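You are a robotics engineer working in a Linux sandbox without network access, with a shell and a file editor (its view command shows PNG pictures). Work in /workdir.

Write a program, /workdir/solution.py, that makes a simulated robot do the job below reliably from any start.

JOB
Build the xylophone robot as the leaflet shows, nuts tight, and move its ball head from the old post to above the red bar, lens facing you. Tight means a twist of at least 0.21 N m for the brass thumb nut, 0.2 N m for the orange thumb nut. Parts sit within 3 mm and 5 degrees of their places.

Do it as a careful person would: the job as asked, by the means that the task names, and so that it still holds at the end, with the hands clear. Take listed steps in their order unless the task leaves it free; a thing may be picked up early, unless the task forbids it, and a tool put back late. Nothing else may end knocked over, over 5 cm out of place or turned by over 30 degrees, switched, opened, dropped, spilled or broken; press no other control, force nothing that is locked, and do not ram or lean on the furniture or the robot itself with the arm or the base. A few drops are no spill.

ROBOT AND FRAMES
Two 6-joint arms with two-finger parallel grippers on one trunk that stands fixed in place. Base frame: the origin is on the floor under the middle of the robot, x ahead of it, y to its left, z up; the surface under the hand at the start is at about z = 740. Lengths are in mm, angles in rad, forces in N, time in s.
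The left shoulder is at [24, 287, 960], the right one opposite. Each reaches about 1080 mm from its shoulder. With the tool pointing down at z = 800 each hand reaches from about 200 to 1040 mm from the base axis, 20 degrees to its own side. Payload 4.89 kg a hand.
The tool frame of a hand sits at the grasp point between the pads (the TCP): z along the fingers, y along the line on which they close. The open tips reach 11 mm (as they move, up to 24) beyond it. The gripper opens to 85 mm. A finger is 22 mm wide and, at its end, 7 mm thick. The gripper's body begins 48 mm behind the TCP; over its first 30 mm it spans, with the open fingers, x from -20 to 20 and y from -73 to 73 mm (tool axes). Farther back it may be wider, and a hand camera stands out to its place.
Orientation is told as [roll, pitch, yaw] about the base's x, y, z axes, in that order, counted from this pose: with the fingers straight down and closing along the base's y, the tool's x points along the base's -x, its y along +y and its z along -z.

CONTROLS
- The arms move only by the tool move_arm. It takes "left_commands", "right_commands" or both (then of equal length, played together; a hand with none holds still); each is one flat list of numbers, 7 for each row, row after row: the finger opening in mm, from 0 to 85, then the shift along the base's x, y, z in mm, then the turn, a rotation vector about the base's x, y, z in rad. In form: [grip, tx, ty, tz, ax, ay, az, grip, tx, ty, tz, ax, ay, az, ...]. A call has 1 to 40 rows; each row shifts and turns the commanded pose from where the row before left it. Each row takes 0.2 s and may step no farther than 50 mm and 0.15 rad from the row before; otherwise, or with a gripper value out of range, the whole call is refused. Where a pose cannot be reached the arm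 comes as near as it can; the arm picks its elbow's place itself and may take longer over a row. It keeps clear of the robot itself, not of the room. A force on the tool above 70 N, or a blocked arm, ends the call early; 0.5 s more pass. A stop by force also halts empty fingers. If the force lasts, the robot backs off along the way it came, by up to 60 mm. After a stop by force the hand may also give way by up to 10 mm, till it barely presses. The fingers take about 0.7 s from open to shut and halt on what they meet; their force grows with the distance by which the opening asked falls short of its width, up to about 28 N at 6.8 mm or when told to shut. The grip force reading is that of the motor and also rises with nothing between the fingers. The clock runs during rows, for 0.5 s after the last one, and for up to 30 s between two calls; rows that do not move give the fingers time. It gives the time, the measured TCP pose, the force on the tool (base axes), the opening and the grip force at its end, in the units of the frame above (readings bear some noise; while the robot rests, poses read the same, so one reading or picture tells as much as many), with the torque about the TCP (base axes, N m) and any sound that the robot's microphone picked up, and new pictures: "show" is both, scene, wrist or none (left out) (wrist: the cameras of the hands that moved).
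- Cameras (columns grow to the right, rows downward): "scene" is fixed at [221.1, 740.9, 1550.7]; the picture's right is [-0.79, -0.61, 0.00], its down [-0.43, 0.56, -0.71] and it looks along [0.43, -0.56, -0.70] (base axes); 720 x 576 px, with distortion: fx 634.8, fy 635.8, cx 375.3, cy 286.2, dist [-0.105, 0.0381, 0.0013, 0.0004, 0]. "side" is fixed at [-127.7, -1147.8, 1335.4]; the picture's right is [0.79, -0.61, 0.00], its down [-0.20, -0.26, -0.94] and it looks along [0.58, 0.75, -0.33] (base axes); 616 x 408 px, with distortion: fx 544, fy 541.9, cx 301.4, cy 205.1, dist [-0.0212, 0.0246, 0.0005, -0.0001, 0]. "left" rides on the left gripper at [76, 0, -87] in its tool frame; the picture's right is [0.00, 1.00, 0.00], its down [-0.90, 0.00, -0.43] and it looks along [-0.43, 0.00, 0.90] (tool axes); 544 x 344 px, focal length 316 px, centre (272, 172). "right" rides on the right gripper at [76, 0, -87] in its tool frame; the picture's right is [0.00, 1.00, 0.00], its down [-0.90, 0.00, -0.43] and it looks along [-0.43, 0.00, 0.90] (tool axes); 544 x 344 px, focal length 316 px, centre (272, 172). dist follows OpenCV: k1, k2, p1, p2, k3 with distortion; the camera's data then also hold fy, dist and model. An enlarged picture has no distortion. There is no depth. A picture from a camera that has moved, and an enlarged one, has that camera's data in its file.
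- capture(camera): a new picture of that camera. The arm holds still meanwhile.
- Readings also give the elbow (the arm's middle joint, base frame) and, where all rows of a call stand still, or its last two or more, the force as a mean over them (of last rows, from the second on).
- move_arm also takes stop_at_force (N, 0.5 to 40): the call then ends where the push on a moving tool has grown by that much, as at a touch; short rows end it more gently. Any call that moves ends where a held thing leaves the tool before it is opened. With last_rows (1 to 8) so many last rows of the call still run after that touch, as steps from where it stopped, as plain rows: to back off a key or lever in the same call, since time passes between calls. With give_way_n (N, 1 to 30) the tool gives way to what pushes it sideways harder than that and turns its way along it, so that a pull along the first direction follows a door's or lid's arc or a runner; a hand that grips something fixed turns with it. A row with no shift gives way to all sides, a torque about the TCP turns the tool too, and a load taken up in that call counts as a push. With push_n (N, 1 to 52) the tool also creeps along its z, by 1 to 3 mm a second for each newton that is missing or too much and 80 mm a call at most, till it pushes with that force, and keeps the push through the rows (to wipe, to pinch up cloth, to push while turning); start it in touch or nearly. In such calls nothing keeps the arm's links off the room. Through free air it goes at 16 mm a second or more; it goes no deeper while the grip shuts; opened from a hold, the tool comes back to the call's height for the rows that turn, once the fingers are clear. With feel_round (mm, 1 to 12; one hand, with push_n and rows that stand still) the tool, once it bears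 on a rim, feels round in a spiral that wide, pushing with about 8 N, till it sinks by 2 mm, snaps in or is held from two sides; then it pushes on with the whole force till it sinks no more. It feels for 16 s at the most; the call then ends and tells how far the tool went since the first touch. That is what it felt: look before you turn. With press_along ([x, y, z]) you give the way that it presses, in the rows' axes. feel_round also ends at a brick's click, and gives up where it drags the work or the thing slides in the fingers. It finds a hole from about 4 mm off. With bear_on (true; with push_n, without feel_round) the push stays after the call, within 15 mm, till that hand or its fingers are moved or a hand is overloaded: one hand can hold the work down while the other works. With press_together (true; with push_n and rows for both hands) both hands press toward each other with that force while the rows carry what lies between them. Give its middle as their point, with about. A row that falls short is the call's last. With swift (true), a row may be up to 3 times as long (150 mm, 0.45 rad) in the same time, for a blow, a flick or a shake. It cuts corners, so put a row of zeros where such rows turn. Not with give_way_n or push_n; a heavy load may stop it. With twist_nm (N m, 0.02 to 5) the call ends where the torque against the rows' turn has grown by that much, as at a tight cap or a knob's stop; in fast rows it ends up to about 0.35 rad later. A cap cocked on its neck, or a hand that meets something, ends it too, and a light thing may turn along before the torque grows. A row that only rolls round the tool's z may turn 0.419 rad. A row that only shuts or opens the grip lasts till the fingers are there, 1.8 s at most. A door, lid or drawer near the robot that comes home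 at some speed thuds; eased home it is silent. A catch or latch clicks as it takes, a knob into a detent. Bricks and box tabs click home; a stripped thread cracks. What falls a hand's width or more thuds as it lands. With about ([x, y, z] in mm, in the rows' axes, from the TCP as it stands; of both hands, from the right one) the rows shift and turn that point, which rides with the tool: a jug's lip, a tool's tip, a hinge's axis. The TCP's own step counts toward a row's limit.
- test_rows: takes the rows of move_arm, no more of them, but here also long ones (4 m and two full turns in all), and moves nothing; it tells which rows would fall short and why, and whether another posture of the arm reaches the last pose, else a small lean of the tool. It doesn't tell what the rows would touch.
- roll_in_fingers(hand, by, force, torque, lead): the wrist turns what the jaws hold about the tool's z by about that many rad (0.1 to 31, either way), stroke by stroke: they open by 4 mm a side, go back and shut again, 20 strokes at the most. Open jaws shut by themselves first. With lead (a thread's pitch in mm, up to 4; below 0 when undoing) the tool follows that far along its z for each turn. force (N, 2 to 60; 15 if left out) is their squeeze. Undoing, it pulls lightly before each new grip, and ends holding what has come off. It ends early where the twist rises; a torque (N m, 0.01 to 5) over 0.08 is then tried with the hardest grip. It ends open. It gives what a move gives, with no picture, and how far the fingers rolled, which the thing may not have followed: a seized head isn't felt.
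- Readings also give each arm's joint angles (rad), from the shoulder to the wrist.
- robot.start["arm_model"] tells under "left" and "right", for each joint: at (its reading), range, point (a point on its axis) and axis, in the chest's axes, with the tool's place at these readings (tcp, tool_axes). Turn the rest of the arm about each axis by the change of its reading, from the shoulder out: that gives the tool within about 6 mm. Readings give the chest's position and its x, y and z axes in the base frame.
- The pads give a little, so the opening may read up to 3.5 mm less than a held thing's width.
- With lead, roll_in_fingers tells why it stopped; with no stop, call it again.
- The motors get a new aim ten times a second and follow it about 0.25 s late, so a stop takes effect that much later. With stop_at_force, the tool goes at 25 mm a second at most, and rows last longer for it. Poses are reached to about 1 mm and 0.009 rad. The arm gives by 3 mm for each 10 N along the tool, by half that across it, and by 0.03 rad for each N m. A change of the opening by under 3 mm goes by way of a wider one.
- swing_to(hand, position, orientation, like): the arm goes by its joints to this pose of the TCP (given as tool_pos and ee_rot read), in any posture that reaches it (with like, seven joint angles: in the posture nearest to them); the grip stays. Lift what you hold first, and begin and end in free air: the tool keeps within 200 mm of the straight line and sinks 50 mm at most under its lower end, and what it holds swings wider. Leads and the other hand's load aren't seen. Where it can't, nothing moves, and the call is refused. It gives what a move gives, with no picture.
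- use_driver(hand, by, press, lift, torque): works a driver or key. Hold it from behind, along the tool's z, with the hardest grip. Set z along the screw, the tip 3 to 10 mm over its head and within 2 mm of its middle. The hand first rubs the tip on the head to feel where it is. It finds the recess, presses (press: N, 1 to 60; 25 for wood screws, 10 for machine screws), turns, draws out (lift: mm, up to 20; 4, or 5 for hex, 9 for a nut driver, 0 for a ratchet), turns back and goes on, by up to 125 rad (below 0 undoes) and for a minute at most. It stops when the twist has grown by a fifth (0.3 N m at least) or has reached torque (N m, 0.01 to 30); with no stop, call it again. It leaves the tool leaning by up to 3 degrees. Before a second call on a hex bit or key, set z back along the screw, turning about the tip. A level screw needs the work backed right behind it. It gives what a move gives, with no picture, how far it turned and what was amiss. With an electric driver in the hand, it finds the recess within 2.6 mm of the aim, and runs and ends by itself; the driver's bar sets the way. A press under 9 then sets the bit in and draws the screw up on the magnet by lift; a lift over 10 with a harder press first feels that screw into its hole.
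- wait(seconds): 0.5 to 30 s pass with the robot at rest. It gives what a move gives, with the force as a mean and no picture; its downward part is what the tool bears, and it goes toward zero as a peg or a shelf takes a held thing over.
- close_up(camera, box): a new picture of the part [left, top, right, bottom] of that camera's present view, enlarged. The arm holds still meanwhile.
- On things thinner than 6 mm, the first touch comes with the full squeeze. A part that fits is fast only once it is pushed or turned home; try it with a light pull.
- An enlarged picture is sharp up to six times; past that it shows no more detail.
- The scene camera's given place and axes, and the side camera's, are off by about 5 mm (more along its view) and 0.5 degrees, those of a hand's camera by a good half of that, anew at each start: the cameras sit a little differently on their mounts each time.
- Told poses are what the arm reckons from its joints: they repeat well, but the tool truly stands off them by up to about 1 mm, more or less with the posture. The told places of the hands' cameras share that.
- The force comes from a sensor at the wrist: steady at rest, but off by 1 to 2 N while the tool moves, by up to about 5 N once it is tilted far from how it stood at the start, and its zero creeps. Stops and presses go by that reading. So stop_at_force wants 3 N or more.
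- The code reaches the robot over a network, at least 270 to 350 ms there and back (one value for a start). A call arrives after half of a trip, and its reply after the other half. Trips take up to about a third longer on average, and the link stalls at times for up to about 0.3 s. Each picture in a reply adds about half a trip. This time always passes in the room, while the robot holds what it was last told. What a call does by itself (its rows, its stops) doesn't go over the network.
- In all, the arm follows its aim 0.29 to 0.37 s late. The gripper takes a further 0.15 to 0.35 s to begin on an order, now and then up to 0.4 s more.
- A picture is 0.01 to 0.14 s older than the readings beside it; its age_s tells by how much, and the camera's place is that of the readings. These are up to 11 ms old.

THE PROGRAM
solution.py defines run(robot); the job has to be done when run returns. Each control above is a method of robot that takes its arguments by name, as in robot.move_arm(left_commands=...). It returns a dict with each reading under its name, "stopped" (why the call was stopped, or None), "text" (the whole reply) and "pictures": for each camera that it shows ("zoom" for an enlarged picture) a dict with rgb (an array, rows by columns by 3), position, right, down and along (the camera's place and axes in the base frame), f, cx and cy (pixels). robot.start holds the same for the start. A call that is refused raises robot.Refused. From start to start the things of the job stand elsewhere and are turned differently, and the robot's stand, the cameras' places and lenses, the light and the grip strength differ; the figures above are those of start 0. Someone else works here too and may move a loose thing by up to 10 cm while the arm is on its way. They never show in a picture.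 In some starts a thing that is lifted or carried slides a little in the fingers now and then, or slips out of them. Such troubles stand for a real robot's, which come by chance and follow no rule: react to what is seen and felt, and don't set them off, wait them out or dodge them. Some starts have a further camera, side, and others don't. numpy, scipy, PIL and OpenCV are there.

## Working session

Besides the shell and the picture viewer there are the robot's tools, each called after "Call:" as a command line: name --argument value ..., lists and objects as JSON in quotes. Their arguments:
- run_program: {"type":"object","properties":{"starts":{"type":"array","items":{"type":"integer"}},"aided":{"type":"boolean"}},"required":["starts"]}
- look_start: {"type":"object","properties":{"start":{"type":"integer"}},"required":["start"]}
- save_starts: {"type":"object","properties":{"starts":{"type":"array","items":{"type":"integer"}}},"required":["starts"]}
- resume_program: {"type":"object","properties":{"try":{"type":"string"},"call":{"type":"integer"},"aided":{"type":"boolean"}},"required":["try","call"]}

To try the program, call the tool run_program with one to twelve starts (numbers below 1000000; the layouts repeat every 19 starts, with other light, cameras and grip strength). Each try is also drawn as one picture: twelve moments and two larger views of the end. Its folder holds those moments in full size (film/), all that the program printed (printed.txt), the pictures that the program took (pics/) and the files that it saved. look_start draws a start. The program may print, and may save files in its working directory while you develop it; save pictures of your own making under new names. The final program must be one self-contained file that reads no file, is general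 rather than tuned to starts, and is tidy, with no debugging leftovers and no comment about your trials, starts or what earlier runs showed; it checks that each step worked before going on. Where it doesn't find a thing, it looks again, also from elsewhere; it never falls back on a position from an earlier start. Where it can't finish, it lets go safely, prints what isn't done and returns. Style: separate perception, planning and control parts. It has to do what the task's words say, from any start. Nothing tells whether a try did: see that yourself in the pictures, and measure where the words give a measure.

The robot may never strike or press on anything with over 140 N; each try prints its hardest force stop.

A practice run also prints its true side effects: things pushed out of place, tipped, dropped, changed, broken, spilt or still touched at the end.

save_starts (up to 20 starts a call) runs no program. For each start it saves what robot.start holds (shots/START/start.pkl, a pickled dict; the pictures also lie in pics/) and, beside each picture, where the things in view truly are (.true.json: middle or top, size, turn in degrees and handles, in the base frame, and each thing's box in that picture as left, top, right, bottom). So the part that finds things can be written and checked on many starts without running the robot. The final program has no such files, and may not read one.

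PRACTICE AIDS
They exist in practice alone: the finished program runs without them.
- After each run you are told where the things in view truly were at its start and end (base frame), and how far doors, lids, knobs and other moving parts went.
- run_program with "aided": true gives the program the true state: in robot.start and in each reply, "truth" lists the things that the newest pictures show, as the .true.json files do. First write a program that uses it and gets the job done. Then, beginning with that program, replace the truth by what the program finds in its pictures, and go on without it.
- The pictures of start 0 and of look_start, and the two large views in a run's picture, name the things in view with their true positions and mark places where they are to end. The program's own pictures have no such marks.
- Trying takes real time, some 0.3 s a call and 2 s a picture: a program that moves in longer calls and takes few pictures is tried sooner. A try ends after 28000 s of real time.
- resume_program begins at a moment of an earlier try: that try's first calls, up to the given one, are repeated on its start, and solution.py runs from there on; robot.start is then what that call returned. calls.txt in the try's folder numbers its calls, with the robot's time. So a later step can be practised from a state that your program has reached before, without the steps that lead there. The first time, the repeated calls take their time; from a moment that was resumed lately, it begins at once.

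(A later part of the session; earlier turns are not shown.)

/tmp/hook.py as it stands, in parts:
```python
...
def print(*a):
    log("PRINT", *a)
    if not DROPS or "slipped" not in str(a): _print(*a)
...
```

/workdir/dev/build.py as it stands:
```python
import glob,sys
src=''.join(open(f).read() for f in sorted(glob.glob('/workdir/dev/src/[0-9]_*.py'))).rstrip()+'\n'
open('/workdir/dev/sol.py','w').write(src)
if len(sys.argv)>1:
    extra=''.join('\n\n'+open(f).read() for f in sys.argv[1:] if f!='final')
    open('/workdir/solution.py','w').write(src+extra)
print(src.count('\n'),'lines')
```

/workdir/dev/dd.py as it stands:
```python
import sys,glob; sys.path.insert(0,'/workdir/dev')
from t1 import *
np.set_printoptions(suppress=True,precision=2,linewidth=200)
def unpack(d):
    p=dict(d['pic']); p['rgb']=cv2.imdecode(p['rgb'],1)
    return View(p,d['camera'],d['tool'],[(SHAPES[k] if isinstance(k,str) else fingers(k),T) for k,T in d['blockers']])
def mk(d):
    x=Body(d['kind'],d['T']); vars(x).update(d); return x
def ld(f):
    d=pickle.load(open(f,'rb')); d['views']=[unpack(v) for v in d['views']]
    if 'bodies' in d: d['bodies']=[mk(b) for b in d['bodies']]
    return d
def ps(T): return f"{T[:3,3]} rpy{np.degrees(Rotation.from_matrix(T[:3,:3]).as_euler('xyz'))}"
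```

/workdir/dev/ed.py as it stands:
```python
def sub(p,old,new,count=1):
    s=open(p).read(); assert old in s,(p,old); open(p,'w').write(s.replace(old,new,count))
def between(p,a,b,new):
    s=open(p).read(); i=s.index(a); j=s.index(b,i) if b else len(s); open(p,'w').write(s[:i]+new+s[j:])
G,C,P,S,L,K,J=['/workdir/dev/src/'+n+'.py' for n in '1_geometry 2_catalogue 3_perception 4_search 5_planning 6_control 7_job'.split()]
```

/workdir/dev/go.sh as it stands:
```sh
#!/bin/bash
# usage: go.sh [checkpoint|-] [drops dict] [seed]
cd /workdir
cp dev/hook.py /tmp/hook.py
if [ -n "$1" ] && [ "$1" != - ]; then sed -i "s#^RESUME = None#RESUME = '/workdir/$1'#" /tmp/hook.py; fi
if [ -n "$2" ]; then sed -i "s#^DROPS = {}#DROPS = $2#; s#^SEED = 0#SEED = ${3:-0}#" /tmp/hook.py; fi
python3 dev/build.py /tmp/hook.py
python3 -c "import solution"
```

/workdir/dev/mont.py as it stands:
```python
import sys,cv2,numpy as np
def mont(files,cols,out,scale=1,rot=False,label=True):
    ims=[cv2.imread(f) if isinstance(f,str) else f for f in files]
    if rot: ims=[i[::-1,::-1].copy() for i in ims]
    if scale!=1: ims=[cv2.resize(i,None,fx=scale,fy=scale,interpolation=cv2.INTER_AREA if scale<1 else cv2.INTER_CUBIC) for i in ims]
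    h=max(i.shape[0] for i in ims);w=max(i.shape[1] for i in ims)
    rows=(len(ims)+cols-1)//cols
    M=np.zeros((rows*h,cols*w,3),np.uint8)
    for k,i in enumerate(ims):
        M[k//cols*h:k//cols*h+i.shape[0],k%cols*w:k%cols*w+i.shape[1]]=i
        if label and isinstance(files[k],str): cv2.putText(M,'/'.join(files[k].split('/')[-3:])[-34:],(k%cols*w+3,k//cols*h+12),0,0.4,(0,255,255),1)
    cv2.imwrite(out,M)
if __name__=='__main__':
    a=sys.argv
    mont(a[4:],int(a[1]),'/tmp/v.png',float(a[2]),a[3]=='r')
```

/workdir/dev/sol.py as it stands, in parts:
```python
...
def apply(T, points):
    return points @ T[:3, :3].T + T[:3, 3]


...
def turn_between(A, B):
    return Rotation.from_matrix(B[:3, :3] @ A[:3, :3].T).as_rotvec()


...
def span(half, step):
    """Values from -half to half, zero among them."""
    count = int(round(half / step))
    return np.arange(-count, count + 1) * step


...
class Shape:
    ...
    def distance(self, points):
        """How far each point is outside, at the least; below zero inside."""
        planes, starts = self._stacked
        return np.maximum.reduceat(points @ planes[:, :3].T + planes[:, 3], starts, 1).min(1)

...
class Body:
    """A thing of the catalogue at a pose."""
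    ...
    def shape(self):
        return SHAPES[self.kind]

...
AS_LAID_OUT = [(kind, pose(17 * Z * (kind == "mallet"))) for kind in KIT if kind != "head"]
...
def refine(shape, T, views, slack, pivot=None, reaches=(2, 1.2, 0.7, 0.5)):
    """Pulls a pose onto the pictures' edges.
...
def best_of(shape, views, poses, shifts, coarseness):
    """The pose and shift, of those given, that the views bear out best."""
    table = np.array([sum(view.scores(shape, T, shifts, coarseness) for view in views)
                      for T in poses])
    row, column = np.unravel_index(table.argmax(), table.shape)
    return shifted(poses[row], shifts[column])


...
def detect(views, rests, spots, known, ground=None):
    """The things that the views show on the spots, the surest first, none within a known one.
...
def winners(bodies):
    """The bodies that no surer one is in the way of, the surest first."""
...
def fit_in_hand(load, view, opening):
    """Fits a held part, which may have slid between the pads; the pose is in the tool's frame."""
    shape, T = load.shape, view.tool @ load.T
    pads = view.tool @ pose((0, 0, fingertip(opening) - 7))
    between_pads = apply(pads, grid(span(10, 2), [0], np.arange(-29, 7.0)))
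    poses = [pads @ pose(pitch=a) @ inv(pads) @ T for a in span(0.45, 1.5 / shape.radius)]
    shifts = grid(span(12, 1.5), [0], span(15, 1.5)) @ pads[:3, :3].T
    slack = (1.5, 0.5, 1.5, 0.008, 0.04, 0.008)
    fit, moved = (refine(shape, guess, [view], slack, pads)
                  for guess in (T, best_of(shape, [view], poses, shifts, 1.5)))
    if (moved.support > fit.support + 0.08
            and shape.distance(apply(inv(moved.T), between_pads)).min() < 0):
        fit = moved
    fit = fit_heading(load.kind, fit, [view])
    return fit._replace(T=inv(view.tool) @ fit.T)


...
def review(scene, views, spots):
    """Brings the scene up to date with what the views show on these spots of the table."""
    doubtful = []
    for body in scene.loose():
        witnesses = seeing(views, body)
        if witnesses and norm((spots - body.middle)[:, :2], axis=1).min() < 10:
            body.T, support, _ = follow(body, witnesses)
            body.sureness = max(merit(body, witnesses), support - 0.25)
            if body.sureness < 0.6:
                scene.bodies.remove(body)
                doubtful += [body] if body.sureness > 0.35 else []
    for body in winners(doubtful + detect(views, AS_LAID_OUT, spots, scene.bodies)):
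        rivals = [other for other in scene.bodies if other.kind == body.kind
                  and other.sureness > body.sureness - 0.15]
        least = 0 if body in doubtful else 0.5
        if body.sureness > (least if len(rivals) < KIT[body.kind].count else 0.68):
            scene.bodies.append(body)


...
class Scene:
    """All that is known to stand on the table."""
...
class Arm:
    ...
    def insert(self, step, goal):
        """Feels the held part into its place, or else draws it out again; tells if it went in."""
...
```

View /tmp/a.png

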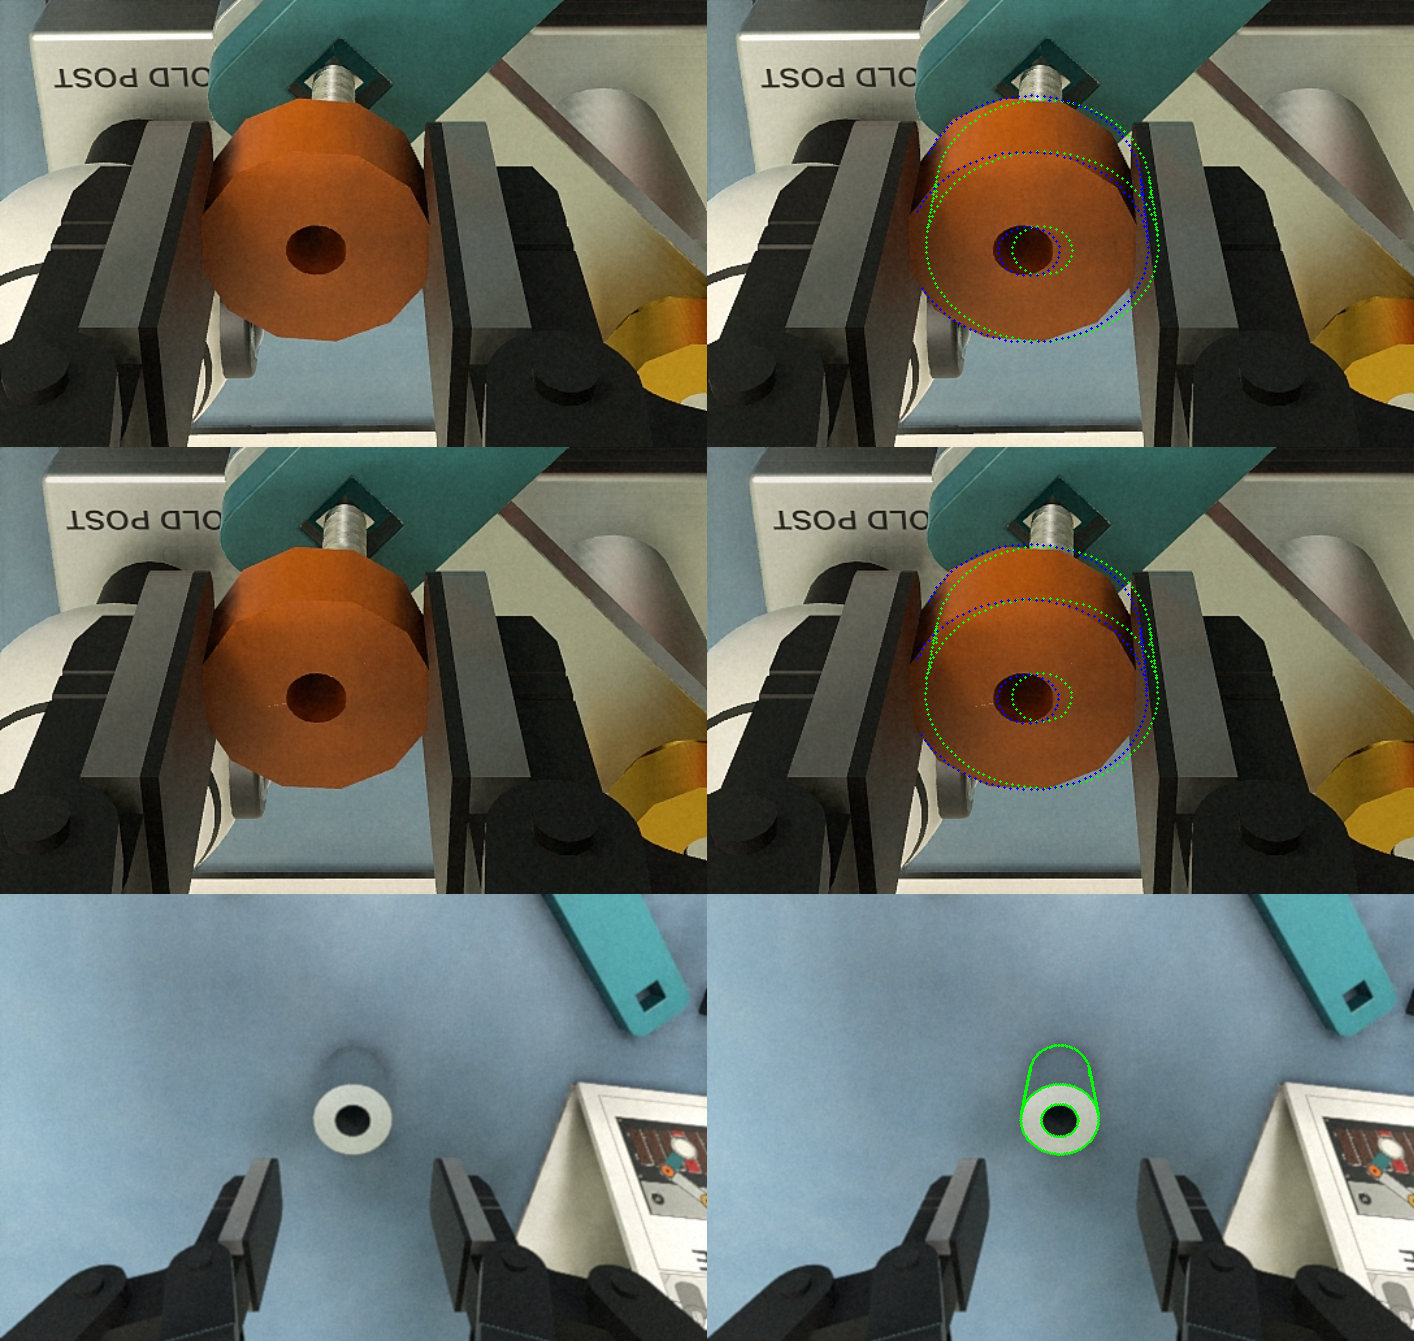

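```bash
cd /workdir; grep -E 'frame|calibrate' runs/051_start1044/log.txt; grep -E 'fit_in_hand| take |inserted|register' runs/051_start1044/log.txt | cut -c1-130 | sed 's/   */ /g' | sed -n '1,200p' | awk '{print}' | tail -62; for d in runs/051_*; do grep -E 'mount' $d/log.txt | sed 's/.*\] \(left\|right\).*mount/\1/' | tr '\n' ' ' | tr -s ' '; echo; done
```

```text
[14]    calibrate sup 0.83
[36]    calibrate sup 0.87
[46] left frame [ 735.68 -117.11  739.69] rpy[ 0.    0.   -0.04] mount [ 1.14  1.32 -1.21] rpy[ 0.06 -0.   -0.17]
[46] right frame [ 734.48 -117.78  739.8 ] rpy[0.   0.   0.08] mount [1.47 2.92 4.67] rpy[ 0.27  0.24 -0.13]
[130] fit_in_hand solenoid sup 0.82 seen 171 d [ 0.17 -0.04 0.23] [0.06 0.58 0. ]
[130] inserted True off [-0.36 0.19 -0.38] rpy[0.1 0.86 0.27] F [-1.1 0.3 0.6]
[136] take left solenoid [-304.15 421.71 0. ] rpy[0. 0. 0.27] sure 0.77 cost 4.1 w 18 open 32 lean 0.30
[143] fit_in_hand solenoid sup 0.89 seen 232 d [ 1.42 -0.06 -0.05] [-0.11 0.01 -0.03]
[148] fit_in_hand solenoid sup 0.85 seen 181 d [2.78 0.1 0.69] [-0.24 5.1 -0.06]
[148] inserted True off [-2.7 1.05 0.68] rpy[ 1.74 4.83 -0.3 ] F [ 0.7 -0.6 4.7]
[158] take left mallet [-66.11 320.73 17. ] rpy[ 0. 0. 12.55] sure 0.71 cost 1.8 w 6 open 20 lean 0.00
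[164] register [-0.17 -0.73 -0.82]
[165] fit_in_hand mallet sup 0.94 seen 194 d [-0.16 -0.53 0.1 ] [-0.01 -0.52 0.07]
[171] fit_in_hand mallet sup 0.95 seen 164 d [ 0.07 -0.19 0.14] [-0. -0.38 0.09]
[171] inserted True off [ 0.79 -0.34 -0.02] rpy[-0.11 -0.1 0.13] F [-7. 0.4 1.1]
[177] take left mallet [-92.56 442.42 17. ] rpy[ 0. 0. 12.42] sure 0.74 cost 1.5 w 6 open 20 lean 0.00
[183] register [ 0.03 0.59 -0.41]
[184] fit_in_hand mallet sup 0.96 seen 202 d [ 0.22 -0.59 -0.31] [-0. -0.04 0.01]
[187] fit_in_hand mallet sup 0.95 seen 172 d [ 0.01 -0.2 0.34] [-0. 0.14 0.12]
[187] inserted True off [0.54 0.06 0.08] rpy[ 0. -0.01 0.09] F [-2.1 0.2 0.2]
[193] take left mallet [-79.27 381.34 17. ] rpy[ 0. 0. 12.4] sure 0.72 cost 1.6 w 6 open 20 lean 0.00
[200] fit_in_hand mallet sup 0.91 seen 205 d [-0.05 -0.63 -1.08] [-0. -0.63 0.02]
[206] fit_in_hand mallet sup 0.93 seen 162 d [-0.01 -0.25 0.53] [-0. 0.1 0.14]
[206] inserted True off [ 1.08 -0.09 0.63] rpy[-0.11 0.04 0.09] F [-2.8 0.7 -0.1]
[213] take right column [ 173.33 -290.59 0. ] rpy[0. 0. 0.18] sure 0.66 cost 2.5 w 32 open 46 lean 0.00
[219] register [ 1.46 -0.47 0.1 ]
[220] fit_in_hand column sup 0.92 seen 252 d [-0.08 -1.35 -0.75] [-0.79 -0.01 0.01]
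[225] fit_in_hand column sup 0.88 seen 220 d [ 0.17 -0.22 -0.01] [ 0.08 0.34 -0.01]
[225] inserted True off [0.34 0.05 1.13] rpy[ 0.03 -0.07 -0.22] F [2.1 0.7 3.8]
[232] register [-1.36 0.52 0.14]
[235] take right lower link [ -40.27 -274.25 0. ] rpy[ 0. 0. 55.97] sure 0.70 cost 2.4 w 28 open 42 lean 0.00
[241] register [ 2.3 -0.26 0.15]
[242] fit_in_hand lower link sup 0.98 seen 279 d [-0.16 -1.96 0.58] [0.02 0.43 0.1 ]
[247] fit_in_hand lower link sup 0.96 seen 262 d [-0.09 -0.06 0.1 ] [-0.02 -0.25 -0.03]
[247] inserted True off [-0.61 0.04 0.34] rpy[ 0.06 0.1 -0.08] F [-0.2 -0.2 3.6]
[253] take right brass nut [-137.64 -255.37 0. ] rpy[ 0. 0. -0.14] sure 0.80 cost 1.7 w 29 open 43 lean 0.00
[259] register [-1.01 -0.36 0.01]
[260] fit_in_hand brass nut sup 0.89 seen 149 d [-0.13 -2.12 0.07] [ 0.03 0.08 -0. ]
[265] fit_in_hand brass nut sup 0.88 seen 149 d [-0.09 -0.05 0.13] [ 0.15 -0.05 0.01]
[265] inserted True off [0.23 0.03 8.34] rpy[ 0.13 -0.15 0.29] F [-0.1 -0.6 3.2]
[280] register [-1.16 0.05 0.03]
[287] take right upper link [-250.05 -238.84 -0. ] rpy[ 0. 0. 123.17] sure 0.72 cost 4.9 w 28 open 42 lean 0.00
[293] register [-0.56 0.07 0.24]
[294] fit_in_hand upper link sup 0.92 seen 258 d [ 0.83 -1.85 -0.46] [0.06 0.23 0.18]
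[299] fit_in_hand upper link sup 0.97 seen 256 d [-0.68 -0.12 0.72] [-0.04 0.69 0.09]
[299] inserted True off [-0.01 0.06 0.29] rpy[-0.04 -0.63 -0.3 ] F [-0.4 0.1 3.3]
[305] take right orange nut [-209.5 -85.41 0. ] rpy[ 0. 0. -0.42] sure 0.80 cost 1.5 w 25.5 open 39 lean 0.00
[311] register [ 0.87 -0.39 -0.08]
[312] fit_in_hand orange nut sup 0.70 seen 137 d [ 2.25 -1.26 -2.6 ] [-0.47 1.65 0.04]
[314] fit_in_hand orange nut sup 0.94 seen 132 d [-2.12 -0.78 2.59] [ 0.13 -1.39 -0.01]
[320] take right orange nut [ -49.65 -239.91 0. ] rpy[ 0. 0. -0.13] sure 0.81 cost 1.8 w 25.5 open 39 lean 0.00
[327] fit_in_hand orange nut sup 0.73 seen 137 d [ 1.86 -1.3 -2.29] [-0.45 1.51 0.02]
[336] fit_in_hand orange nut sup 0.93 seen 133 d [-0.26 -0.59 -0.49] [-0.05 1.86 -0.03]
[336] inserted True off [-0.92 0.02 7.33] rpy[-0.01 0.51 -0.38] F [ 2. -0.9 4.9]
[350] register [-1.24 0.59 0.03]
[357] take right collar [ 79.77 -167.91 0. ] rpy[ 0. 0. -1.03] sure 0.76 cost 2.2 w 28 open 42 lean 0.00
[363] register [ 1.6 0.06 -0.18]
[364] fit_in_hand collar sup 0.92 seen 156 d [ 0.02 -2.04 -0.05] [ 0.14 -0.08 0.02]
[369] fit_in_hand collar sup 0.82 seen 136 d [ 0.15 -0.08 -1.3 ] [0.22 0.23 0.01]
[369] inserted True off [ 0.16 -0.32 0.75] rpy[-0.3 -0.26 -0.31] F [1.9 1.1 4.7]
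[377] register [-1.69 0.16 -0.14]
[380] take right head [ 3.81 -105.03 66. ] rpy[ 0. 0. 90.08] sure 0.85 cost 2.5 w 56 open 70 lean 0.00
[386] register [ 1.3 -0.18 -0.07]
[387] fit_in_hand head sup 0.96 seen 459 d [-0.03 -2.03 -0.33] [-0.57 0.19 -0.05]
[392] fit_in_hand head sup 0.96 seen 458 d [ 0.15 -0.04 -0.14] [-0.02 0.23 0.02]
[392] inserted True off [0.08 0.38 1.31] rpy[-0.3 -0.08 0.06] F [0.6 0.6 1.3]
left [ 0.6 -2.24 2.74] rpy[0.17 0. 0.24] right [-1.3 1.77 5.47] rpy[-0.12 0.02 0.01] 
left [0.27 0.22 2.11] rpy[-0.01 -0.13 0.32] right [0.94 2.04 7.34] rpy[ 0.06 -0.12 -0.39] 
left [ 1.55 -1.3 2.11] rpy[-0.11 0.27 0.24] right [1.07 2.14 1.51] rpy[ 0.1 0.3 -0.05] 
left [1.48 1.82 4.37] rpy[-0.17 -0.09 0.01] right [ 1.36 -1.29 6.43] rpy[0.35 0.03 0.13] 
left [-0.84 0.01 3.04] rpy[-0.11 0.28 -0.09] right [ 0.77 0.07 -1.55] rpy[-0.04 -0.01 0.13] 
left [ 0.76 -0.28 1.34] rpy[-0.33 0.2 0.08] right [-0.68 -0.97 -1.87] rpy[-0.18 -0.03 0.22] 
left [ 1.23 -0.01 -0.24] rpy[ 0.44 0.26 -0.16] right [ 1.7 0.32 -2.33] rpy[-0.31 0.17 -0.21] 
left [ 1.14 1.32 -1.21] rpy[ 0.06 -0. -0.17] right [1.47 2.92 4.67] rpy[ 0.27 0.24 -0.13] 
left [-2.59 0.98 -2.29] rpy[-0.08 0.18 0.09] right [ 0.98 -0.4 0.32] rpy[-0.17 0.12 -0.19] 
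left [-0.56 -0.42 -1.65] rpy[ 0.21 -0.18 -0.02] right [-0.91 -1.37 -1.56] rpy[ 0.28 -0.22 -0.34] 
```

```bash
cd /workdir; cat > /tmp/e3.py <<'EOF'
import sys; sys.path.insert(0,'/workdir/dev')
from ed import *
sub(S,'''    fit, moved = (refine(shape, guess, [view], slack, pads)
                  for guess in (T, best_of(shape, [view], poses, shifts, 1.5)))
    if (moved.support > fit.support + 0.08
            and shape.distance(apply(inv(moved.T), between_pads)).min() < 0):
        fit = moved
''','''    aside = best_of(shape, [view], [T], np.outer(span(3, 0.5), pads[:3, 1]), 0.5)
    fit, *others = (refine(shape, guess, [view], slack, pads)
                    for guess in (T, aside, best_of(shape, [view], poses, shifts, 1.5)))
    for other in others:
        if (other.support > fit.support + 0.08
                and shape.distance(apply(inv(other.T), between_pads)).min() < 0):
            fit = other
''')
sub(S,'''    for body in winners(doubtful + detect(views, AS_LAID_OUT, spots, scene.bodies)):
''','''    found = detect(views, AS_LAID_OUT, spots, scene.bodies)
    for body, twin in itertools.product(doubtful, tuple(found)):
        if (twin.kind == body.kind and twin.sureness > body.sureness and not body.askew
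                and norm(twin.middle - body.middle) < 3):
            body.T, body.sureness = twin.T, twin.sureness
    for body in winners(doubtful + found):
''')
sub(S,"itertools.product(doubtful, tuple(found))","itertools.product(doubtful, found)")
EOF
cp dev/sol.py /tmp/sol_old.py; python3 /tmp/e3.py; python3 dev/build.py; head -12 dev/t1.py
cat > dev/t17.py <<'EOF'
import sys; sys.path.insert(0,'/workdir/dev'); sys.path.insert(0,'/tmp')
from dd import *
import sol_old
n=0
for f in sorted(glob.glob(sys.argv[1])):
    d=ld(f); v=d['views'][0]; b=Body(d['kind'],d['T'])
    new=fit_in_hand(b,v,d['opening']); old=sol_old.fit_in_hand(b,v,d['opening']); n+=1
    if not np.allclose(new.T,old.T) or new.support<0.75:
        print(f[5:],d['kind'],f'old {old.support:.2f}',(old.T-b.T)[:3,3],f'new {new.support:.2f}',(new.T-b.T)[:3,3],np.degrees(turn_between(b.T,new.T)),flush=True)
print(n)
EOF
(python3 dev/t17.py 'runs/051_*/d_*hand.pkl' > /tmp/a.txt &  python3 dev/t17.py 'runs/04[04]_*/d_*hand.pkl' > /tmp/b.txt; wait); cat /tmp/a.txt /tmp/b.txt
python3 - <<'EOF'
import sys; sys.path.insert(0,'/workdir/dev')
from dd import *
d=ld('/workdir/runs/051_start1036/d_0222_review.pkl'); sc=Scene(); sc.bodies=d['bodies']; b=[x for x in sc.bodies if x.kind=='column'][0]
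review(sc,d['views'],d['spots']); print(b in sc.bodies,b.sureness,[x.kind for x in sc.bodies].count('column'))
EOF
```

```text
2094 lines
import sys,pickle,time; sys.path.insert(0,'dev')
from sol import *
from mont import mont
np.set_printoptions(suppress=True,linewidth=200)
def load(f,frame,mount=np.eye(4),extra=[]):
    d=pickle.load(open(f,'rb')); p=d['pic']; told=told_pose(p); tool=inv(frame)@told@inv(CAMERA_MOUNT)
    return View(p,inv(frame)@told@mount,tool,[(fingers(round(d['w'])),tool)]+extra)
def draw(v,items,scale=1,depth=False):
    im=v.rgb[:,:,::-1].copy()
    if depth:
        m=cv2.resize((v.depth<9000).astype(np.uint8),None,fx=2,fy=2,interpolation=cv2.INTER_NEAREST)>0; im[m]=im[m]//2+[0,0,100]
    im=cv2.resize(im,None,fx=scale,fy=scale,interpolation=cv2.INTER_CUBIC)
051_start1044/d_0312_hand.pkl orange nut old 0.70 [ 2.25 -1.26 -2.6 ] new 0.96 [-0.01 -2.11  0.12] [-0.04  0.11  0.  ]
051_start1044/d_0327_hand.pkl orange nut old 0.73 [ 1.86 -1.3  -2.29] new 0.94 [-0.25 -2.07  0.19] [ 0.06 -0.05  0.01]
325
040_start1041/d_0190_hand.pkl mallet old 0.79 [ 0.15 -1.85  0.6 ] new 0.95 [ 0.16 -2.41  0.76] [-0.    0.62  0.22]
592
True 0.616688590181006 1
```

```bash
cd /workdir; rm -rf dev/src_v9; cp -r dev/src dev/src_v9; dev/go.sh -; df -h /workdir | tail -1
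```

```text
2094 lines
/dev/vda        252G  7.5G   74G  10% /
```

Call:
run_program --starts '[1045,1046,1047,1049,1050,1051,1053,1054,1060,1063]'

```text
start 1045: the program ran to its end; ended at 1099 s after 369 calls; force stops 0; side effects: none; picture: runs/052_start1045/film.png
truly, at the start (base frame, mm): neck column middle [796.0, -100.0, 767.0], turned 95.0 degrees; lower neck link middle [724.0, -340.0, 758.0], turned -100.0 degrees; upper neck link middle [468.0, -219.0, 758.0], turned 35.0 degrees; head collar middle [854.0, -477.0, 746.0], turned -106.0 degrees; ball head middle [740.0, -221.0, 832.0], turned 180.0 degrees; striker carriage middle [885.0, 444.0, 755.0], turned 137.0 degrees; striker solenoid middle [791.0, 102.0, 760.0], turned 140.0 degrees; striker mallet middle [647.0, 214.0, 757.0], turned -92.0 degrees; striker carriage middle [367.0, 315.0, 755.0], turned 115.0 degrees; striker solenoid middle [760.0, 174.0, 760.0], turned -57.0 degrees; striker mallet middle [649.0, 276.0, 757.0], turned -92.0 degrees; striker carriage middle [678.0, 402.0, 755.0], turned -73.0 degrees; striker solenoid middle [749.0, 269.0, 760.0], turned 153.0 degrees; striker mallet middle [652.0, 338.0, 757.0], turned -92.0 degrees; brass thumb nut middle [627.0, -420.0, 747.0], turned -157.0 degrees; orange thumb nut middle [699.0, -509.0, 747.0], turned -49.0 degrees
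truly, at the end (base frame, mm): neck column middle [736.0, -117.0, 807.0], turned 111.0 degrees; lower neck link middle [706.0, -146.0, 853.0], turned -136.0 degrees; upper neck link middle [646.0, -145.0, 865.0], turned 134.0 degrees; head collar middle [617.0, -115.0, 865.0], turned -46.0 degrees; ball head middle [615.0, -114.0, 897.0], turned -90.0 degrees; striker carriage middle [739.0, 48.0, 795.0], turned -90.0 degrees; striker mallet middle [676.0, -17.0, 801.0], turned -90.0 degrees; striker carriage middle [739.0, 115.0, 795.0], turned -90.0 degrees; striker solenoid middle [755.0, -16.0, 815.0], turned -1.0 degrees; striker mallet middle [676.0, 114.0, 801.0], turned -90.0 degrees; striker carriage middle [739.0, -17.0, 795.0], turned -90.0 degrees; striker solenoid middle [755.0, 49.0, 815.0], turned 143.0 degrees; striker mallet middle [676.0, 48.0, 801.0], turned -90.0 degrees; brass thumb nut middle [736.0, -116.0, 854.0], turned 144.0 degrees; orange thumb nut middle [675.0, -176.0, 866.0], turned -80.0 degrees
the xylophone robot is built

start 1046: the program ran to its end; ended at 1063 s after 351 calls; force stops 0; side effects: none; picture: runs/052_start1046/film.png
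truly, at the start (base frame, mm): neck column middle [631.0, -362.0, 767.0], turned 71.0 degrees; lower neck link middle [967.0, -272.0, 758.0], turned -139.0 degrees; upper neck link middle [684.0, -516.0, 758.0], turned -156.0 degrees; head collar middle [773.0, -291.0, 746.0], turned 120.0 degrees; ball head middle [790.0, -171.0, 832.0], turned 180.0 degrees; striker carriage middle [977.0, 382.0, 755.0], turned 110.0 degrees; striker solenoid middle [543.0, 194.0, 760.0], turned 18.0 degrees; striker mallet middle [656.0, 297.0, 757.0], turned -99.0 degrees; striker carriage middle [868.0, 373.0, 755.0], turned -172.0 degrees; striker solenoid middle [498.0, 305.0, 760.0], turned 140.0 degrees; striker mallet middle [665.0, 358.0, 757.0], turned -99.0 degrees; striker carriage middle [835.0, 491.0, 755.0], turned 102.0 degrees; striker solenoid middle [793.0, 239.0, 760.0], turned 131.0 degrees; striker mallet middle [674.0, 420.0, 757.0], turned -99.0 degrees; brass thumb nut middle [710.0, -262.0, 747.0], turned -131.0 degrees; orange thumb nut middle [632.0, -309.0, 747.0], turned -69.0 degrees
truly, at the end (base frame, mm): neck column middle [787.0, -67.0, 807.0], turned 83.0 degrees; lower neck link middle [756.0, -96.0, 853.0], turned -136.0 degrees; upper neck link middle [696.0, -95.0, 865.0], turned 134.0 degrees; head collar middle [667.0, -65.0, 865.0], turned 106.0 degrees; ball head middle [665.0, -65.0, 897.0], turned -90.0 degrees; striker carriage middle [789.0, 165.0, 795.0], turned -90.0 degrees; striker solenoid middle [805.0, 99.0, 815.0], turned 19.0 degrees; striker mallet middle [726.0, 33.0, 801.0], turned -91.0 degrees; striker carriage middle [789.0, 33.0, 795.0], turned -90.0 degrees; striker solenoid middle [806.0, 165.0, 815.0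], turned 155.0 degrees; striker mallet middle [726.0, 98.0, 801.0], turned -90.0 degrees; striker carriage middle [789.0, 99.0, 795.0], turned -90.0 degrees; striker solenoid middle [805.0, 33.0, 815.0], turned 146.0 degrees; striker mallet middle [726.0, 166.0, 801.0], turned -91.0 degrees; brass thumb nut middle [786.0, -66.0, 854.0], turned -175.0 degrees; orange thumb nut middle [726.0, -126.0, 866.0], turned -37.0 degrees
the xylophone robot is built

start 1047: the program ran to its end; ended at 1234 s after 415 calls; force stops 0; side effects: none; picture: runs/052_start1047/film.png
truly, at the start (base frame, mm): neck column middle [519.0, -222.0, 767.0], turned 153.0 degrees; lower neck link middle [482.0, 126.0, 758.0], turned 116.0 degrees; upper neck link middle [728.0, -389.0, 758.0], turned -159.0 degrees; head collar middle [925.0, -316.0, 746.0], turned 100.0 degrees; ball head middle [740.0, -71.0, 832.0], turned 180.0 degrees; striker carriage middle [867.0, 565.0, 755.0], turned 21.0 degrees; striker solenoid middle [681.0, 488.0, 760.0], turned -55.0 degrees; striker mallet middle [550.0, 373.0, 757.0], turned -109.0 degrees; striker carriage middle [744.0, 534.0, 755.0], turned -99.0 degrees; striker solenoid middle [803.0, 103.0, 760.0], turned 82.0 degrees; striker mallet middle [569.0, 431.0, 757.0], turned -109.0 degrees; striker carriage middle [452.0, 489.0, 755.0], turned 85.0 degrees; striker solenoid middle [779.0, 410.0, 760.0], turned 50.0 degrees; striker mallet middle [589.0, 490.0, 757.0], turned -109.0 degrees; brass thumb nut middle [751.0, -164.0, 747.0], turned 48.0 degrees; orange thumb nut middle [475.0, 0.0, 747.0], turned -177.0 degrees
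truly, at the end (base frame, mm): neck column middle [737.0, 33.0, 807.0], turned 173.0 degrees; lower neck link middle [706.0, 4.0, 853.0], turned -136.0 degrees; upper neck link middle [646.0, 5.0, 865.0], turned 134.0 degrees; ball head middle [615.0, 35.0, 897.0], turned -90.0 degrees; striker carriage middle [739.0, 199.0, 795.0], turned -90.0 degrees; striker solenoid middle [756.0, 265.0, 815.0], turned -136.0 degrees; striker mallet middle [676.0, 265.0, 801.0], turned -91.0 degrees; striker carriage middle [739.0, 133.0, 795.0], turned -90.0 degrees; striker solenoid middle [756.0, 198.0, 815.0], turned 91.0 degrees; striker mallet middle [676.0, 133.0, 801.0], turned -91.0 degrees; striker carriage middle [739.0, 265.0, 795.0], turned -90.0 degrees; striker solenoid middle [755.0, 133.0, 815.0], turned 38.0 degrees; striker mallet middle [676.0, 199.0, 801.0], turned -91.0 degrees; brass thumb nut middle [736.0, 34.0, 854.0], turned 63.0 degrees; orange thumb nut middle [676.0, -26.0, 866.0], turned 138.0 degrees; mallet rest middle [578.0, 428.0, 748.0], turned -109.0 degrees
the fingers did not close on the carriage
the solenoid slipped out of the fingers
the xylophone robot is built

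start 1049: the program ran to its end; ended at 1133 s after 371 calls; force stops 0; side effects: none; picture: runs/052_start1049/film.png
truly, at the start (base frame, mm): neck column middle [784.0, -261.0, 767.0], turned 136.0 degrees; lower neck link middle [728.0, -381.0, 758.0], turned 0.0 degrees; upper neck link middle [759.0, -324.0, 758.0], turned -175.0 degrees; head collar middle [902.0, -396.0, 746.0], turned -12.0 degrees; ball head middle [790.0, -171.0, 832.0], turned 180.0 degrees; striker carriage middle [846.0, 224.0, 755.0], turned -174.0 degrees; striker solenoid middle [838.0, 153.0, 760.0], turned 87.0 degrees; striker mallet middle [580.0, 235.0, 757.0], turned -78.0 degrees; striker carriage middle [855.0, 347.0, 755.0], turned -88.0 degrees; striker solenoid middle [591.0, 433.0, 760.0], turned -129.0 degrees; striker mallet middle [568.0, 296.0, 757.0], turned -78.0 degrees; striker carriage middle [753.0, 385.0, 755.0], turned -174.0 degrees; striker solenoid middle [701.0, 434.0, 760.0], turned 40.0 degrees; striker mallet middle [555.0, 357.0, 757.0], turned -78.0 degrees; brass thumb nut middle [1001.0, -371.0, 747.0], turned 163.0 degrees; orange thumb nut middle [497.0, -245.0, 747.0], turned 77.0 degrees
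truly, at the end (base frame, mm): neck column middle [786.0, -66.0, 807.0], turned 127.0 degrees; lower neck link middle [756.0, -96.0, 853.0], turned -136.0 degrees; upper neck link middle [696.0, -95.0, 865.0], turned 134.0 degrees; head collar middle [667.0, -65.0, 865.0], turned -7.0 degrees; ball head middle [665.0, -65.0, 897.0], turned -90.0 degrees; striker carriage middle [789.0, 165.0, 795.0], turned -89.0 degrees; striker solenoid middle [805.0, 165.0, 815.0], turned 88.0 degrees; striker mallet middle [726.0, 164.0, 801.0], turned -91.0 degrees; striker carriage middle [789.0, 33.0, 795.0], turned -90.0 degrees; striker solenoid middle [805.0, 33.0, 815.0], turned -146.0 degrees; striker mallet middle [726.0, 99.0, 801.0], turned -91.0 degrees; striker carriage middle [789.0, 99.0, 795.0], turned -90.0 degrees; striker solenoid middle [805.0, 100.0, 815.0], turned 38.0 degrees; striker mallet middle [726.0, 33.0, 801.0], turned -90.0 degrees; brass thumb nut middle [786.0, -66.0, 854.0], turned 163.0 degrees; orange thumb nut middle [726.0, -126.0, 866.0], turned 53.0 degrees
the xylophone robot is built

start 1050: the program ran to its end; ended at 1059 s after 370 calls; force stops 0; side effects: none; picture: runs/052_start1050/film.png
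truly, at the start (base frame, mm): neck column middle [844.0, 43.0, 767.0], turned -79.0 degrees; lower neck link middle [767.0, -231.0, 758.0], turned -38.0 degrees; upper neck link middle [780.0, -375.0, 758.0], turned -132.0 degrees; head collar middle [674.0, -321.0, 746.0], turned -109.0 degrees; ball head middle [790.0, -121.0, 832.0], turned 180.0 degrees; striker carriage middle [921.0, 318.0, 755.0], turned 85.0 degrees; striker solenoid middle [506.0, 58.0, 760.0], turned -30.0 degrees; striker mallet middle [611.0, 301.0, 757.0], turned -97.0 degrees; striker carriage middle [909.0, 408.0, 755.0], turned -96.0 degrees; striker solenoid middle [590.0, 223.0, 760.0], turned -14.0 degrees; striker mallet middle [619.0, 363.0, 757.0], turned -97.0 degrees; striker carriage middle [756.0, 533.0, 755.0], turned -21.0 degrees; striker solenoid middle [763.0, 288.0, 760.0], turned -151.0 degrees; striker mallet middle [626.0, 424.0, 757.0], turned -97.0 degrees; brass thumb nut middle [855.0, -158.0, 747.0], turned 106.0 degrees; orange thumb nut middle [621.0, -354.0, 747.0], turned 164.0 degrees
truly, at the end (base frame, mm): neck column middle [786.0, -16.0, 807.0], turned -93.0 degrees; lower neck link middle [756.0, -46.0, 853.0], turned -136.0 degrees; upper neck link middle [696.0, -45.0, 865.0], turned 134.0 degrees; head collar middle [667.0, -15.0, 865.0], turned -123.0 degrees; ball head middle [665.0, -15.0, 897.0], turned -90.0 degrees; striker carriage middle [789.0, 215.0, 795.0], turned -90.0 degrees; striker solenoid middle [805.0, 215.0, 815.0], turned -31.0 degrees; striker mallet middle [726.0, 83.0, 801.0], turned -91.0 degrees; striker carriage middle [789.0, 83.0, 795.0], turned -90.0 degrees; striker solenoid middle [805.0, 149.0, 815.0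], turned -8.0 degrees; striker mallet middle [726.0, 149.0, 801.0], turned -91.0 degrees; striker carriage middle [789.0, 149.0, 795.0], turned -90.0 degrees; striker solenoid middle [805.0, 83.0, 815.0], turned -85.0 degrees; striker mallet middle [726.0, 215.0, 801.0], turned -91.0 degrees; brass thumb nut middle [786.0, -16.0, 854.0], turned -29.0 degrees; orange thumb nut middle [725.0, -75.0, 866.0], turned -171.0 degrees
the xylophone robot is built

start 1051: the program ran to its end; ended at 1105 s after 372 calls; force stops 0; side effects: none; picture: runs/052_start1051/film.png
truly, at the start (base frame, mm): neck column middle [841.0, 46.0, 767.0], turned 29.0 degrees; lower neck link middle [867.0, -192.0, 758.0], turned -175.0 degrees; upper neck link middle [549.0, -254.0, 758.0], turned 99.0 degrees; head collar middle [946.0, -381.0, 746.0], turned -169.0 degrees; ball head middle [790.0, -71.0, 832.0], turned 180.0 degrees; striker carriage middle [466.0, 207.0, 755.0], turned -70.0 degrees; striker solenoid middle [556.0, 274.0, 760.0], turned 23.0 degrees; striker mallet middle [656.0, 343.0, 757.0], turned -92.0 degrees; striker carriage middle [764.0, 388.0, 755.0], turned -9.0 degrees; striker solenoid middle [947.0, 447.0, 760.0], turned 167.0 degrees; striker mallet middle [658.0, 405.0, 757.0], turned -92.0 degrees; striker carriage middle [471.0, 410.0, 755.0], turned 95.0 degrees; striker solenoid middle [460.0, 334.0, 760.0], turned -151.0 degrees; striker mallet middle [661.0, 467.0, 757.0], turned -92.0 degrees; brass thumb nut middle [666.0, -157.0, 747.0], turned 167.0 degrees; orange thumb nut middle [731.0, -365.0, 747.0], turned -112.0 degrees
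truly, at the end (base frame, mm): neck column middle [785.0, 34.0, 807.0], turned 8.0 degrees; lower neck link middle [756.0, 4.0, 853.0], turned -135.0 degrees; upper neck link middle [696.0, 4.0, 865.0], turned 134.0 degrees; head collar middle [666.0, 34.0, 865.0], turned 174.0 degrees; ball head middle [665.0, 34.0, 897.0], turned -90.0 degrees; striker carriage middle [789.0, 199.0, 795.0], turned -90.0 degrees; striker solenoid middle [806.0, 133.0, 815.0], turned -83.0 degrees; striker mallet middle [726.0, 134.0, 801.0], turned -91.0 degrees; striker carriage middle [789.0, 133.0, 795.0], turned -90.0 degrees; striker solenoid middle [806.0, 199.0, 815.0], turned -177.0 degrees; striker mallet middle [726.0, 265.0, 801.0], turned -90.0 degrees; striker carriage middle [789.0, 265.0, 795.0], turned -90.0 degrees; striker solenoid middle [805.0, 266.0, 815.0], turned -152.0 degrees; striker mallet middle [726.0, 199.0, 801.0], turned -91.0 degrees; brass thumb nut middle [786.0, 34.0, 854.0], turned 112.0 degrees; orange thumb nut middle [726.0, -26.0, 866.0], turned -83.0 degrees
the xylophone robot is built

start 1053: the program ran to its end; ended at 1238 s after 371 calls; force stops 0; side effects: none; picture: runs/052_start1053/film.png
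truly, at the start (base frame, mm): neck column middle [582.0, -221.0, 767.0], turned 166.0 degrees; lower neck link middle [886.0, -543.0, 758.0], turned -33.0 degrees; upper neck link middle [715.0, -449.0, 758.0], turned -176.0 degrees; head collar middle [665.0, -390.0, 746.0], turned -76.0 degrees; ball head middle [790.0, -271.0, 832.0], turned 180.0 degrees; striker carriage middle [742.0, 341.0, 755.0], turned 4.0 degrees; striker solenoid middle [505.0, 72.0, 760.0], turned -49.0 degrees; striker mallet middle [677.0, 135.0, 757.0], turned -93.0 degrees; striker carriage middle [872.0, 391.0, 755.0], turned 17.0 degrees; striker solenoid middle [797.0, 386.0, 760.0], turned -23.0 degrees; striker mallet middle [680.0, 197.0, 757.0], turned -93.0 degrees; striker carriage middle [902.0, 196.0, 755.0], turned 81.0 degrees; striker solenoid middle [594.0, 308.0, 760.0], turned -64.0 degrees; striker mallet middle [683.0, 259.0, 757.0], turned -93.0 degrees; brass thumb nut middle [640.0, -548.0, 747.0], turned -93.0 degrees; orange thumb nut middle [457.0, -214.0, 747.0], turned 114.0 degrees
truly, at the end (base frame, mm): neck column middle [786.0, -166.0, 807.0], turned 166.0 degrees; lower neck link middle [755.0, -196.0, 853.0], turned -136.0 degrees; upper neck link middle [696.0, -194.0, 865.0], turned 133.0 degrees; head collar middle [666.0, -163.0, 865.0], turned -25.0 degrees; ball head middle [512.0, -119.0, 765.0], turned -48.0 degrees; striker carriage middle [789.0, -67.0, 795.0], turned -90.0 degrees; striker solenoid middle [805.0, -67.0, 815.0], turned -32.0 degrees; striker mallet middle [726.0, -67.0, 801.0], turned -90.0 degrees; striker carriage middle [789.0, -1.0, 795.0], turned -90.0 degrees; striker solenoid middle [805.0, 65.0, 815.0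], turned -23.0 degrees; striker mallet middle [726.0, 65.0, 801.0], turned -90.0 degrees; striker carriage middle [789.0, 65.0, 795.0], turned -90.0 degrees; striker solenoid middle [805.0, -1.0, 815.0], turned -79.0 degrees; striker mallet middle [726.0, -1.0, 801.0], turned -90.0 degrees; brass thumb nut middle [786.0, -166.0, 854.0], turned -164.0 degrees; orange thumb nut middle [725.0, -225.0, 866.0], turned 129.0 degrees
the arm fell short of where it was to go
the arm fell short of where it was to go
the head is not as it was seen
no head is seen that the hands can take
no head is seen that the hands can take
no head is seen that the hands can take
no head is seen that the hands can take
no head is seen that the hands can take
no head is seen that the hands can take
no head is seen that the hands can take
no head is seen that the hands can take
no head is seen that the hands can take
giving up on the head
not done: head

start 1054: the program ran to its end; ended at 1072 s after 357 calls; force stops 0; side effects: none; picture: runs/052_start1054/film.png
truly, at the start (base frame, mm): neck column middle [627.0, -405.0, 767.0], turned -9.0 degrees; lower neck link middle [808.0, -296.0, 758.0], turned 79.0 degrees; upper neck link middle [705.0, -331.0, 758.0], turned -89.0 degrees; head collar middle [868.0, -183.0, 746.0], turned -36.0 degrees; ball head middle [790.0, -171.0, 832.0], turned 180.0 degrees; striker carriage middle [812.0, 271.0, 755.0], turned 9.0 degrees; striker solenoid middle [869.0, 46.0, 760.0], turned 115.0 degrees; striker mallet middle [637.0, 278.0, 757.0], turned -109.0 degrees; striker carriage middle [1014.0, 371.0, 755.0], turned 108.0 degrees; striker solenoid middle [779.0, 396.0, 760.0], turned 79.0 degrees; striker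 mallet middle [658.0, 336.0, 757.0], turned -109.0 degrees; striker carriage middle [494.0, 143.0, 755.0], turned -129.0 degrees; striker solenoid middle [775.0, 359.0, 760.0], turned -99.0 degrees; striker mallet middle [678.0, 395.0, 757.0], turned -109.0 degrees; brass thumb nut middle [848.0, -392.0, 747.0], turned -33.0 degrees; orange thumb nut middle [871.0, -314.0, 747.0], turned -31.0 degrees
truly, at the end (base frame, mm): neck column middle [787.0, -66.0, 807.0], turned 6.0 degrees; lower neck link middle [756.0, -96.0, 853.0], turned -135.0 degrees; upper neck link middle [696.0, -96.0, 865.0], turned 134.0 degrees; head collar middle [666.0, -66.0, 865.0], turned -51.0 degrees; ball head middle [665.0, -66.0, 897.0], turned -90.0 degrees; striker carriage middle [789.0, 99.0, 795.0], turned -90.0 degrees; striker solenoid middle [805.0, 165.0, 815.0], turned 138.0 degrees; striker mallet middle [726.0, 33.0, 801.0], turned -91.0 degrees; striker carriage middle [789.0, 165.0, 795.0], turned -90.0 degrees; striker solenoid middle [806.0, 99.0, 815.0], turned 61.0 degrees; striker mallet middle [726.0, 99.0, 801.0], turned -91.0 degrees; striker carriage middle [789.0, 33.0, 795.0], turned -90.0 degrees; striker solenoid middle [805.0, 33.0, 815.0], turned -58.0 degrees; striker mallet middle [726.0, 164.0, 801.0], turned -91.0 degrees; brass thumb nut middle [786.0, -66.0, 854.0], turned -92.0 degrees; orange thumb nut middle [726.0, -126.0, 866.0], turned 0.0 degrees
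the xylophone robot is built

start 1060: the program ran to its end; ended at 1076 s after 358 calls; force stops 0; side effects: none; picture: runs/052_start1060/film.png
truly, at the start (base frame, mm): neck column middle [672.0, -250.0, 767.0], turned -29.0 degrees; lower neck link middle [459.0, 26.0, 758.0], turned 131.0 degrees; upper neck link middle [563.0, -48.0, 758.0], turned 98.0 degrees; head collar middle [667.0, -142.0, 746.0], turned 63.0 degrees; ball head middle [790.0, -21.0, 832.0], turned 180.0 degrees; striker carriage middle [493.0, 261.0, 755.0], turned 140.0 degrees; striker solenoid middle [517.0, 633.0, 760.0], turned -30.0 degrees; striker mallet middle [520.0, 365.0, 757.0], turned -95.0 degrees; striker carriage middle [703.0, 613.0, 755.0], turned 101.0 degrees; striker solenoid middle [829.0, 381.0, 760.0], turned -147.0 degrees; striker mallet middle [525.0, 427.0, 757.0], turned -95.0 degrees; striker carriage middle [907.0, 564.0, 755.0], turned -119.0 degrees; striker solenoid middle [682.0, 399.0, 760.0], turned 97.0 degrees; striker mallet middle [530.0, 488.0, 757.0], turned -95.0 degrees; brass thumb nut middle [811.0, -371.0, 747.0], turned -24.0 degrees; orange thumb nut middle [944.0, -255.0, 747.0], turned -72.0 degrees
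truly, at the end (base frame, mm): neck column middle [786.0, 83.0, 807.0], turned -7.0 degrees; lower neck link middle [756.0, 54.0, 853.0], turned -136.0 degrees; upper neck link middle [696.0, 55.0, 865.0], turned 134.0 degrees; head collar middle [666.0, 85.0, 865.0], turned 127.0 degrees; ball head middle [666.0, 85.0, 897.0], turned -90.0 degrees; striker carriage middle [789.0, 315.0, 795.0], turned -90.0 degrees; striker solenoid middle [806.0, 249.0, 815.0], turned -30.0 degrees; striker mallet middle [726.0, 249.0, 801.0], turned -90.0 degrees; striker carriage middle [789.0, 249.0, 795.0], turned -90.0 degrees; striker solenoid middle [805.0, 315.0, 815.0], turned -162.0 degrees; striker mallet middle [726.0, 315.0, 801.0], turned -90.0 degrees; striker carriage middle [789.0, 183.0, 795.0], turned -90.0 degrees; striker solenoid middle [805.0, 184.0, 815.0], turned 98.0 degrees; striker mallet middle [726.0, 183.0, 801.0], turned -91.0 degrees; brass thumb nut middle [786.0, 84.0, 854.0], turned -41.0 degrees; orange thumb nut middle [726.0, 24.0, 866.0], turned -117.0 degrees
the xylophone robot is built

start 1063: the program ran to its end; ended at 1213 s after 424 calls; force stops 0; side effects: none; picture: runs/052_start1063/film.png
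truly, at the start (base frame, mm): neck column middle [909.0, -406.0, 767.0], turned -157.0 degrees; lower neck link middle [720.0, -358.0, 758.0], turned 56.0 degrees; upper neck link middle [464.0, -320.0, 758.0], turned 123.0 degrees; head collar middle [814.0, -284.0, 746.0], turned -169.0 degrees; ball head middle [740.0, -221.0, 832.0], turned 180.0 degrees; striker carriage middle [737.0, 185.0, 755.0], turned 9.0 degrees; striker solenoid middle [431.0, 307.0, 760.0], turned -159.0 degrees; striker mallet middle [609.0, 192.0, 757.0], turned -78.0 degrees; striker carriage middle [655.0, 417.0, 755.0], turned -28.0 degrees; striker solenoid middle [857.0, 210.0, 760.0], turned -5.0 degrees; striker mallet middle [595.0, 252.0, 757.0], turned -78.0 degrees; striker carriage middle [812.0, 283.0, 755.0], turned 166.0 degrees; striker solenoid middle [747.0, 277.0, 760.0], turned 148.0 degrees; striker mallet middle [582.0, 313.0, 757.0], turned -78.0 degrees; brass thumb nut middle [598.0, -372.0, 747.0], turned 152.0 degrees; orange thumb nut middle [525.0, -201.0, 747.0], turned -82.0 degrees
truly, at the end (base frame, mm): neck column middle [735.0, -116.0, 807.0], turned -142.0 degrees; lower neck link middle [706.0, -146.0, 853.0], turned -136.0 degrees; upper neck link middle [646.0, -145.0, 865.0], turned 134.0 degrees; head collar middle [616.0, -115.0, 865.0], turned -152.0 degrees; ball head middle [616.0, -115.0, 897.0], turned -90.0 degrees; striker carriage middle [739.0, 49.0, 795.0], turned -90.0 degrees; striker solenoid middle [755.0, 115.0, 815.0], turned -158.0 degrees; striker mallet middle [675.0, 115.0, 801.0], turned -90.0 degrees; striker carriage middle [739.0, -17.0, 795.0], turned -90.0 degrees; striker solenoid middle [755.0, 50.0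, 815.0], turned -13.0 degrees; striker mallet middle [676.0, 50.0, 801.0], turned -90.0 degrees; striker carriage middle [739.0, 115.0, 795.0], turned -89.0 degrees; striker solenoid middle [755.0, -17.0, 815.0], turned 135.0 degrees; striker mallet middle [676.0, -17.0, 801.0], turned -91.0 degrees; brass thumb nut middle [736.0, -116.0, 854.0], turned 95.0 degrees; orange thumb nut middle [675.0, -176.0, 866.0], turned -108.0 degrees
the fingers did not close on the orange nut
the xylophone robot is built
```

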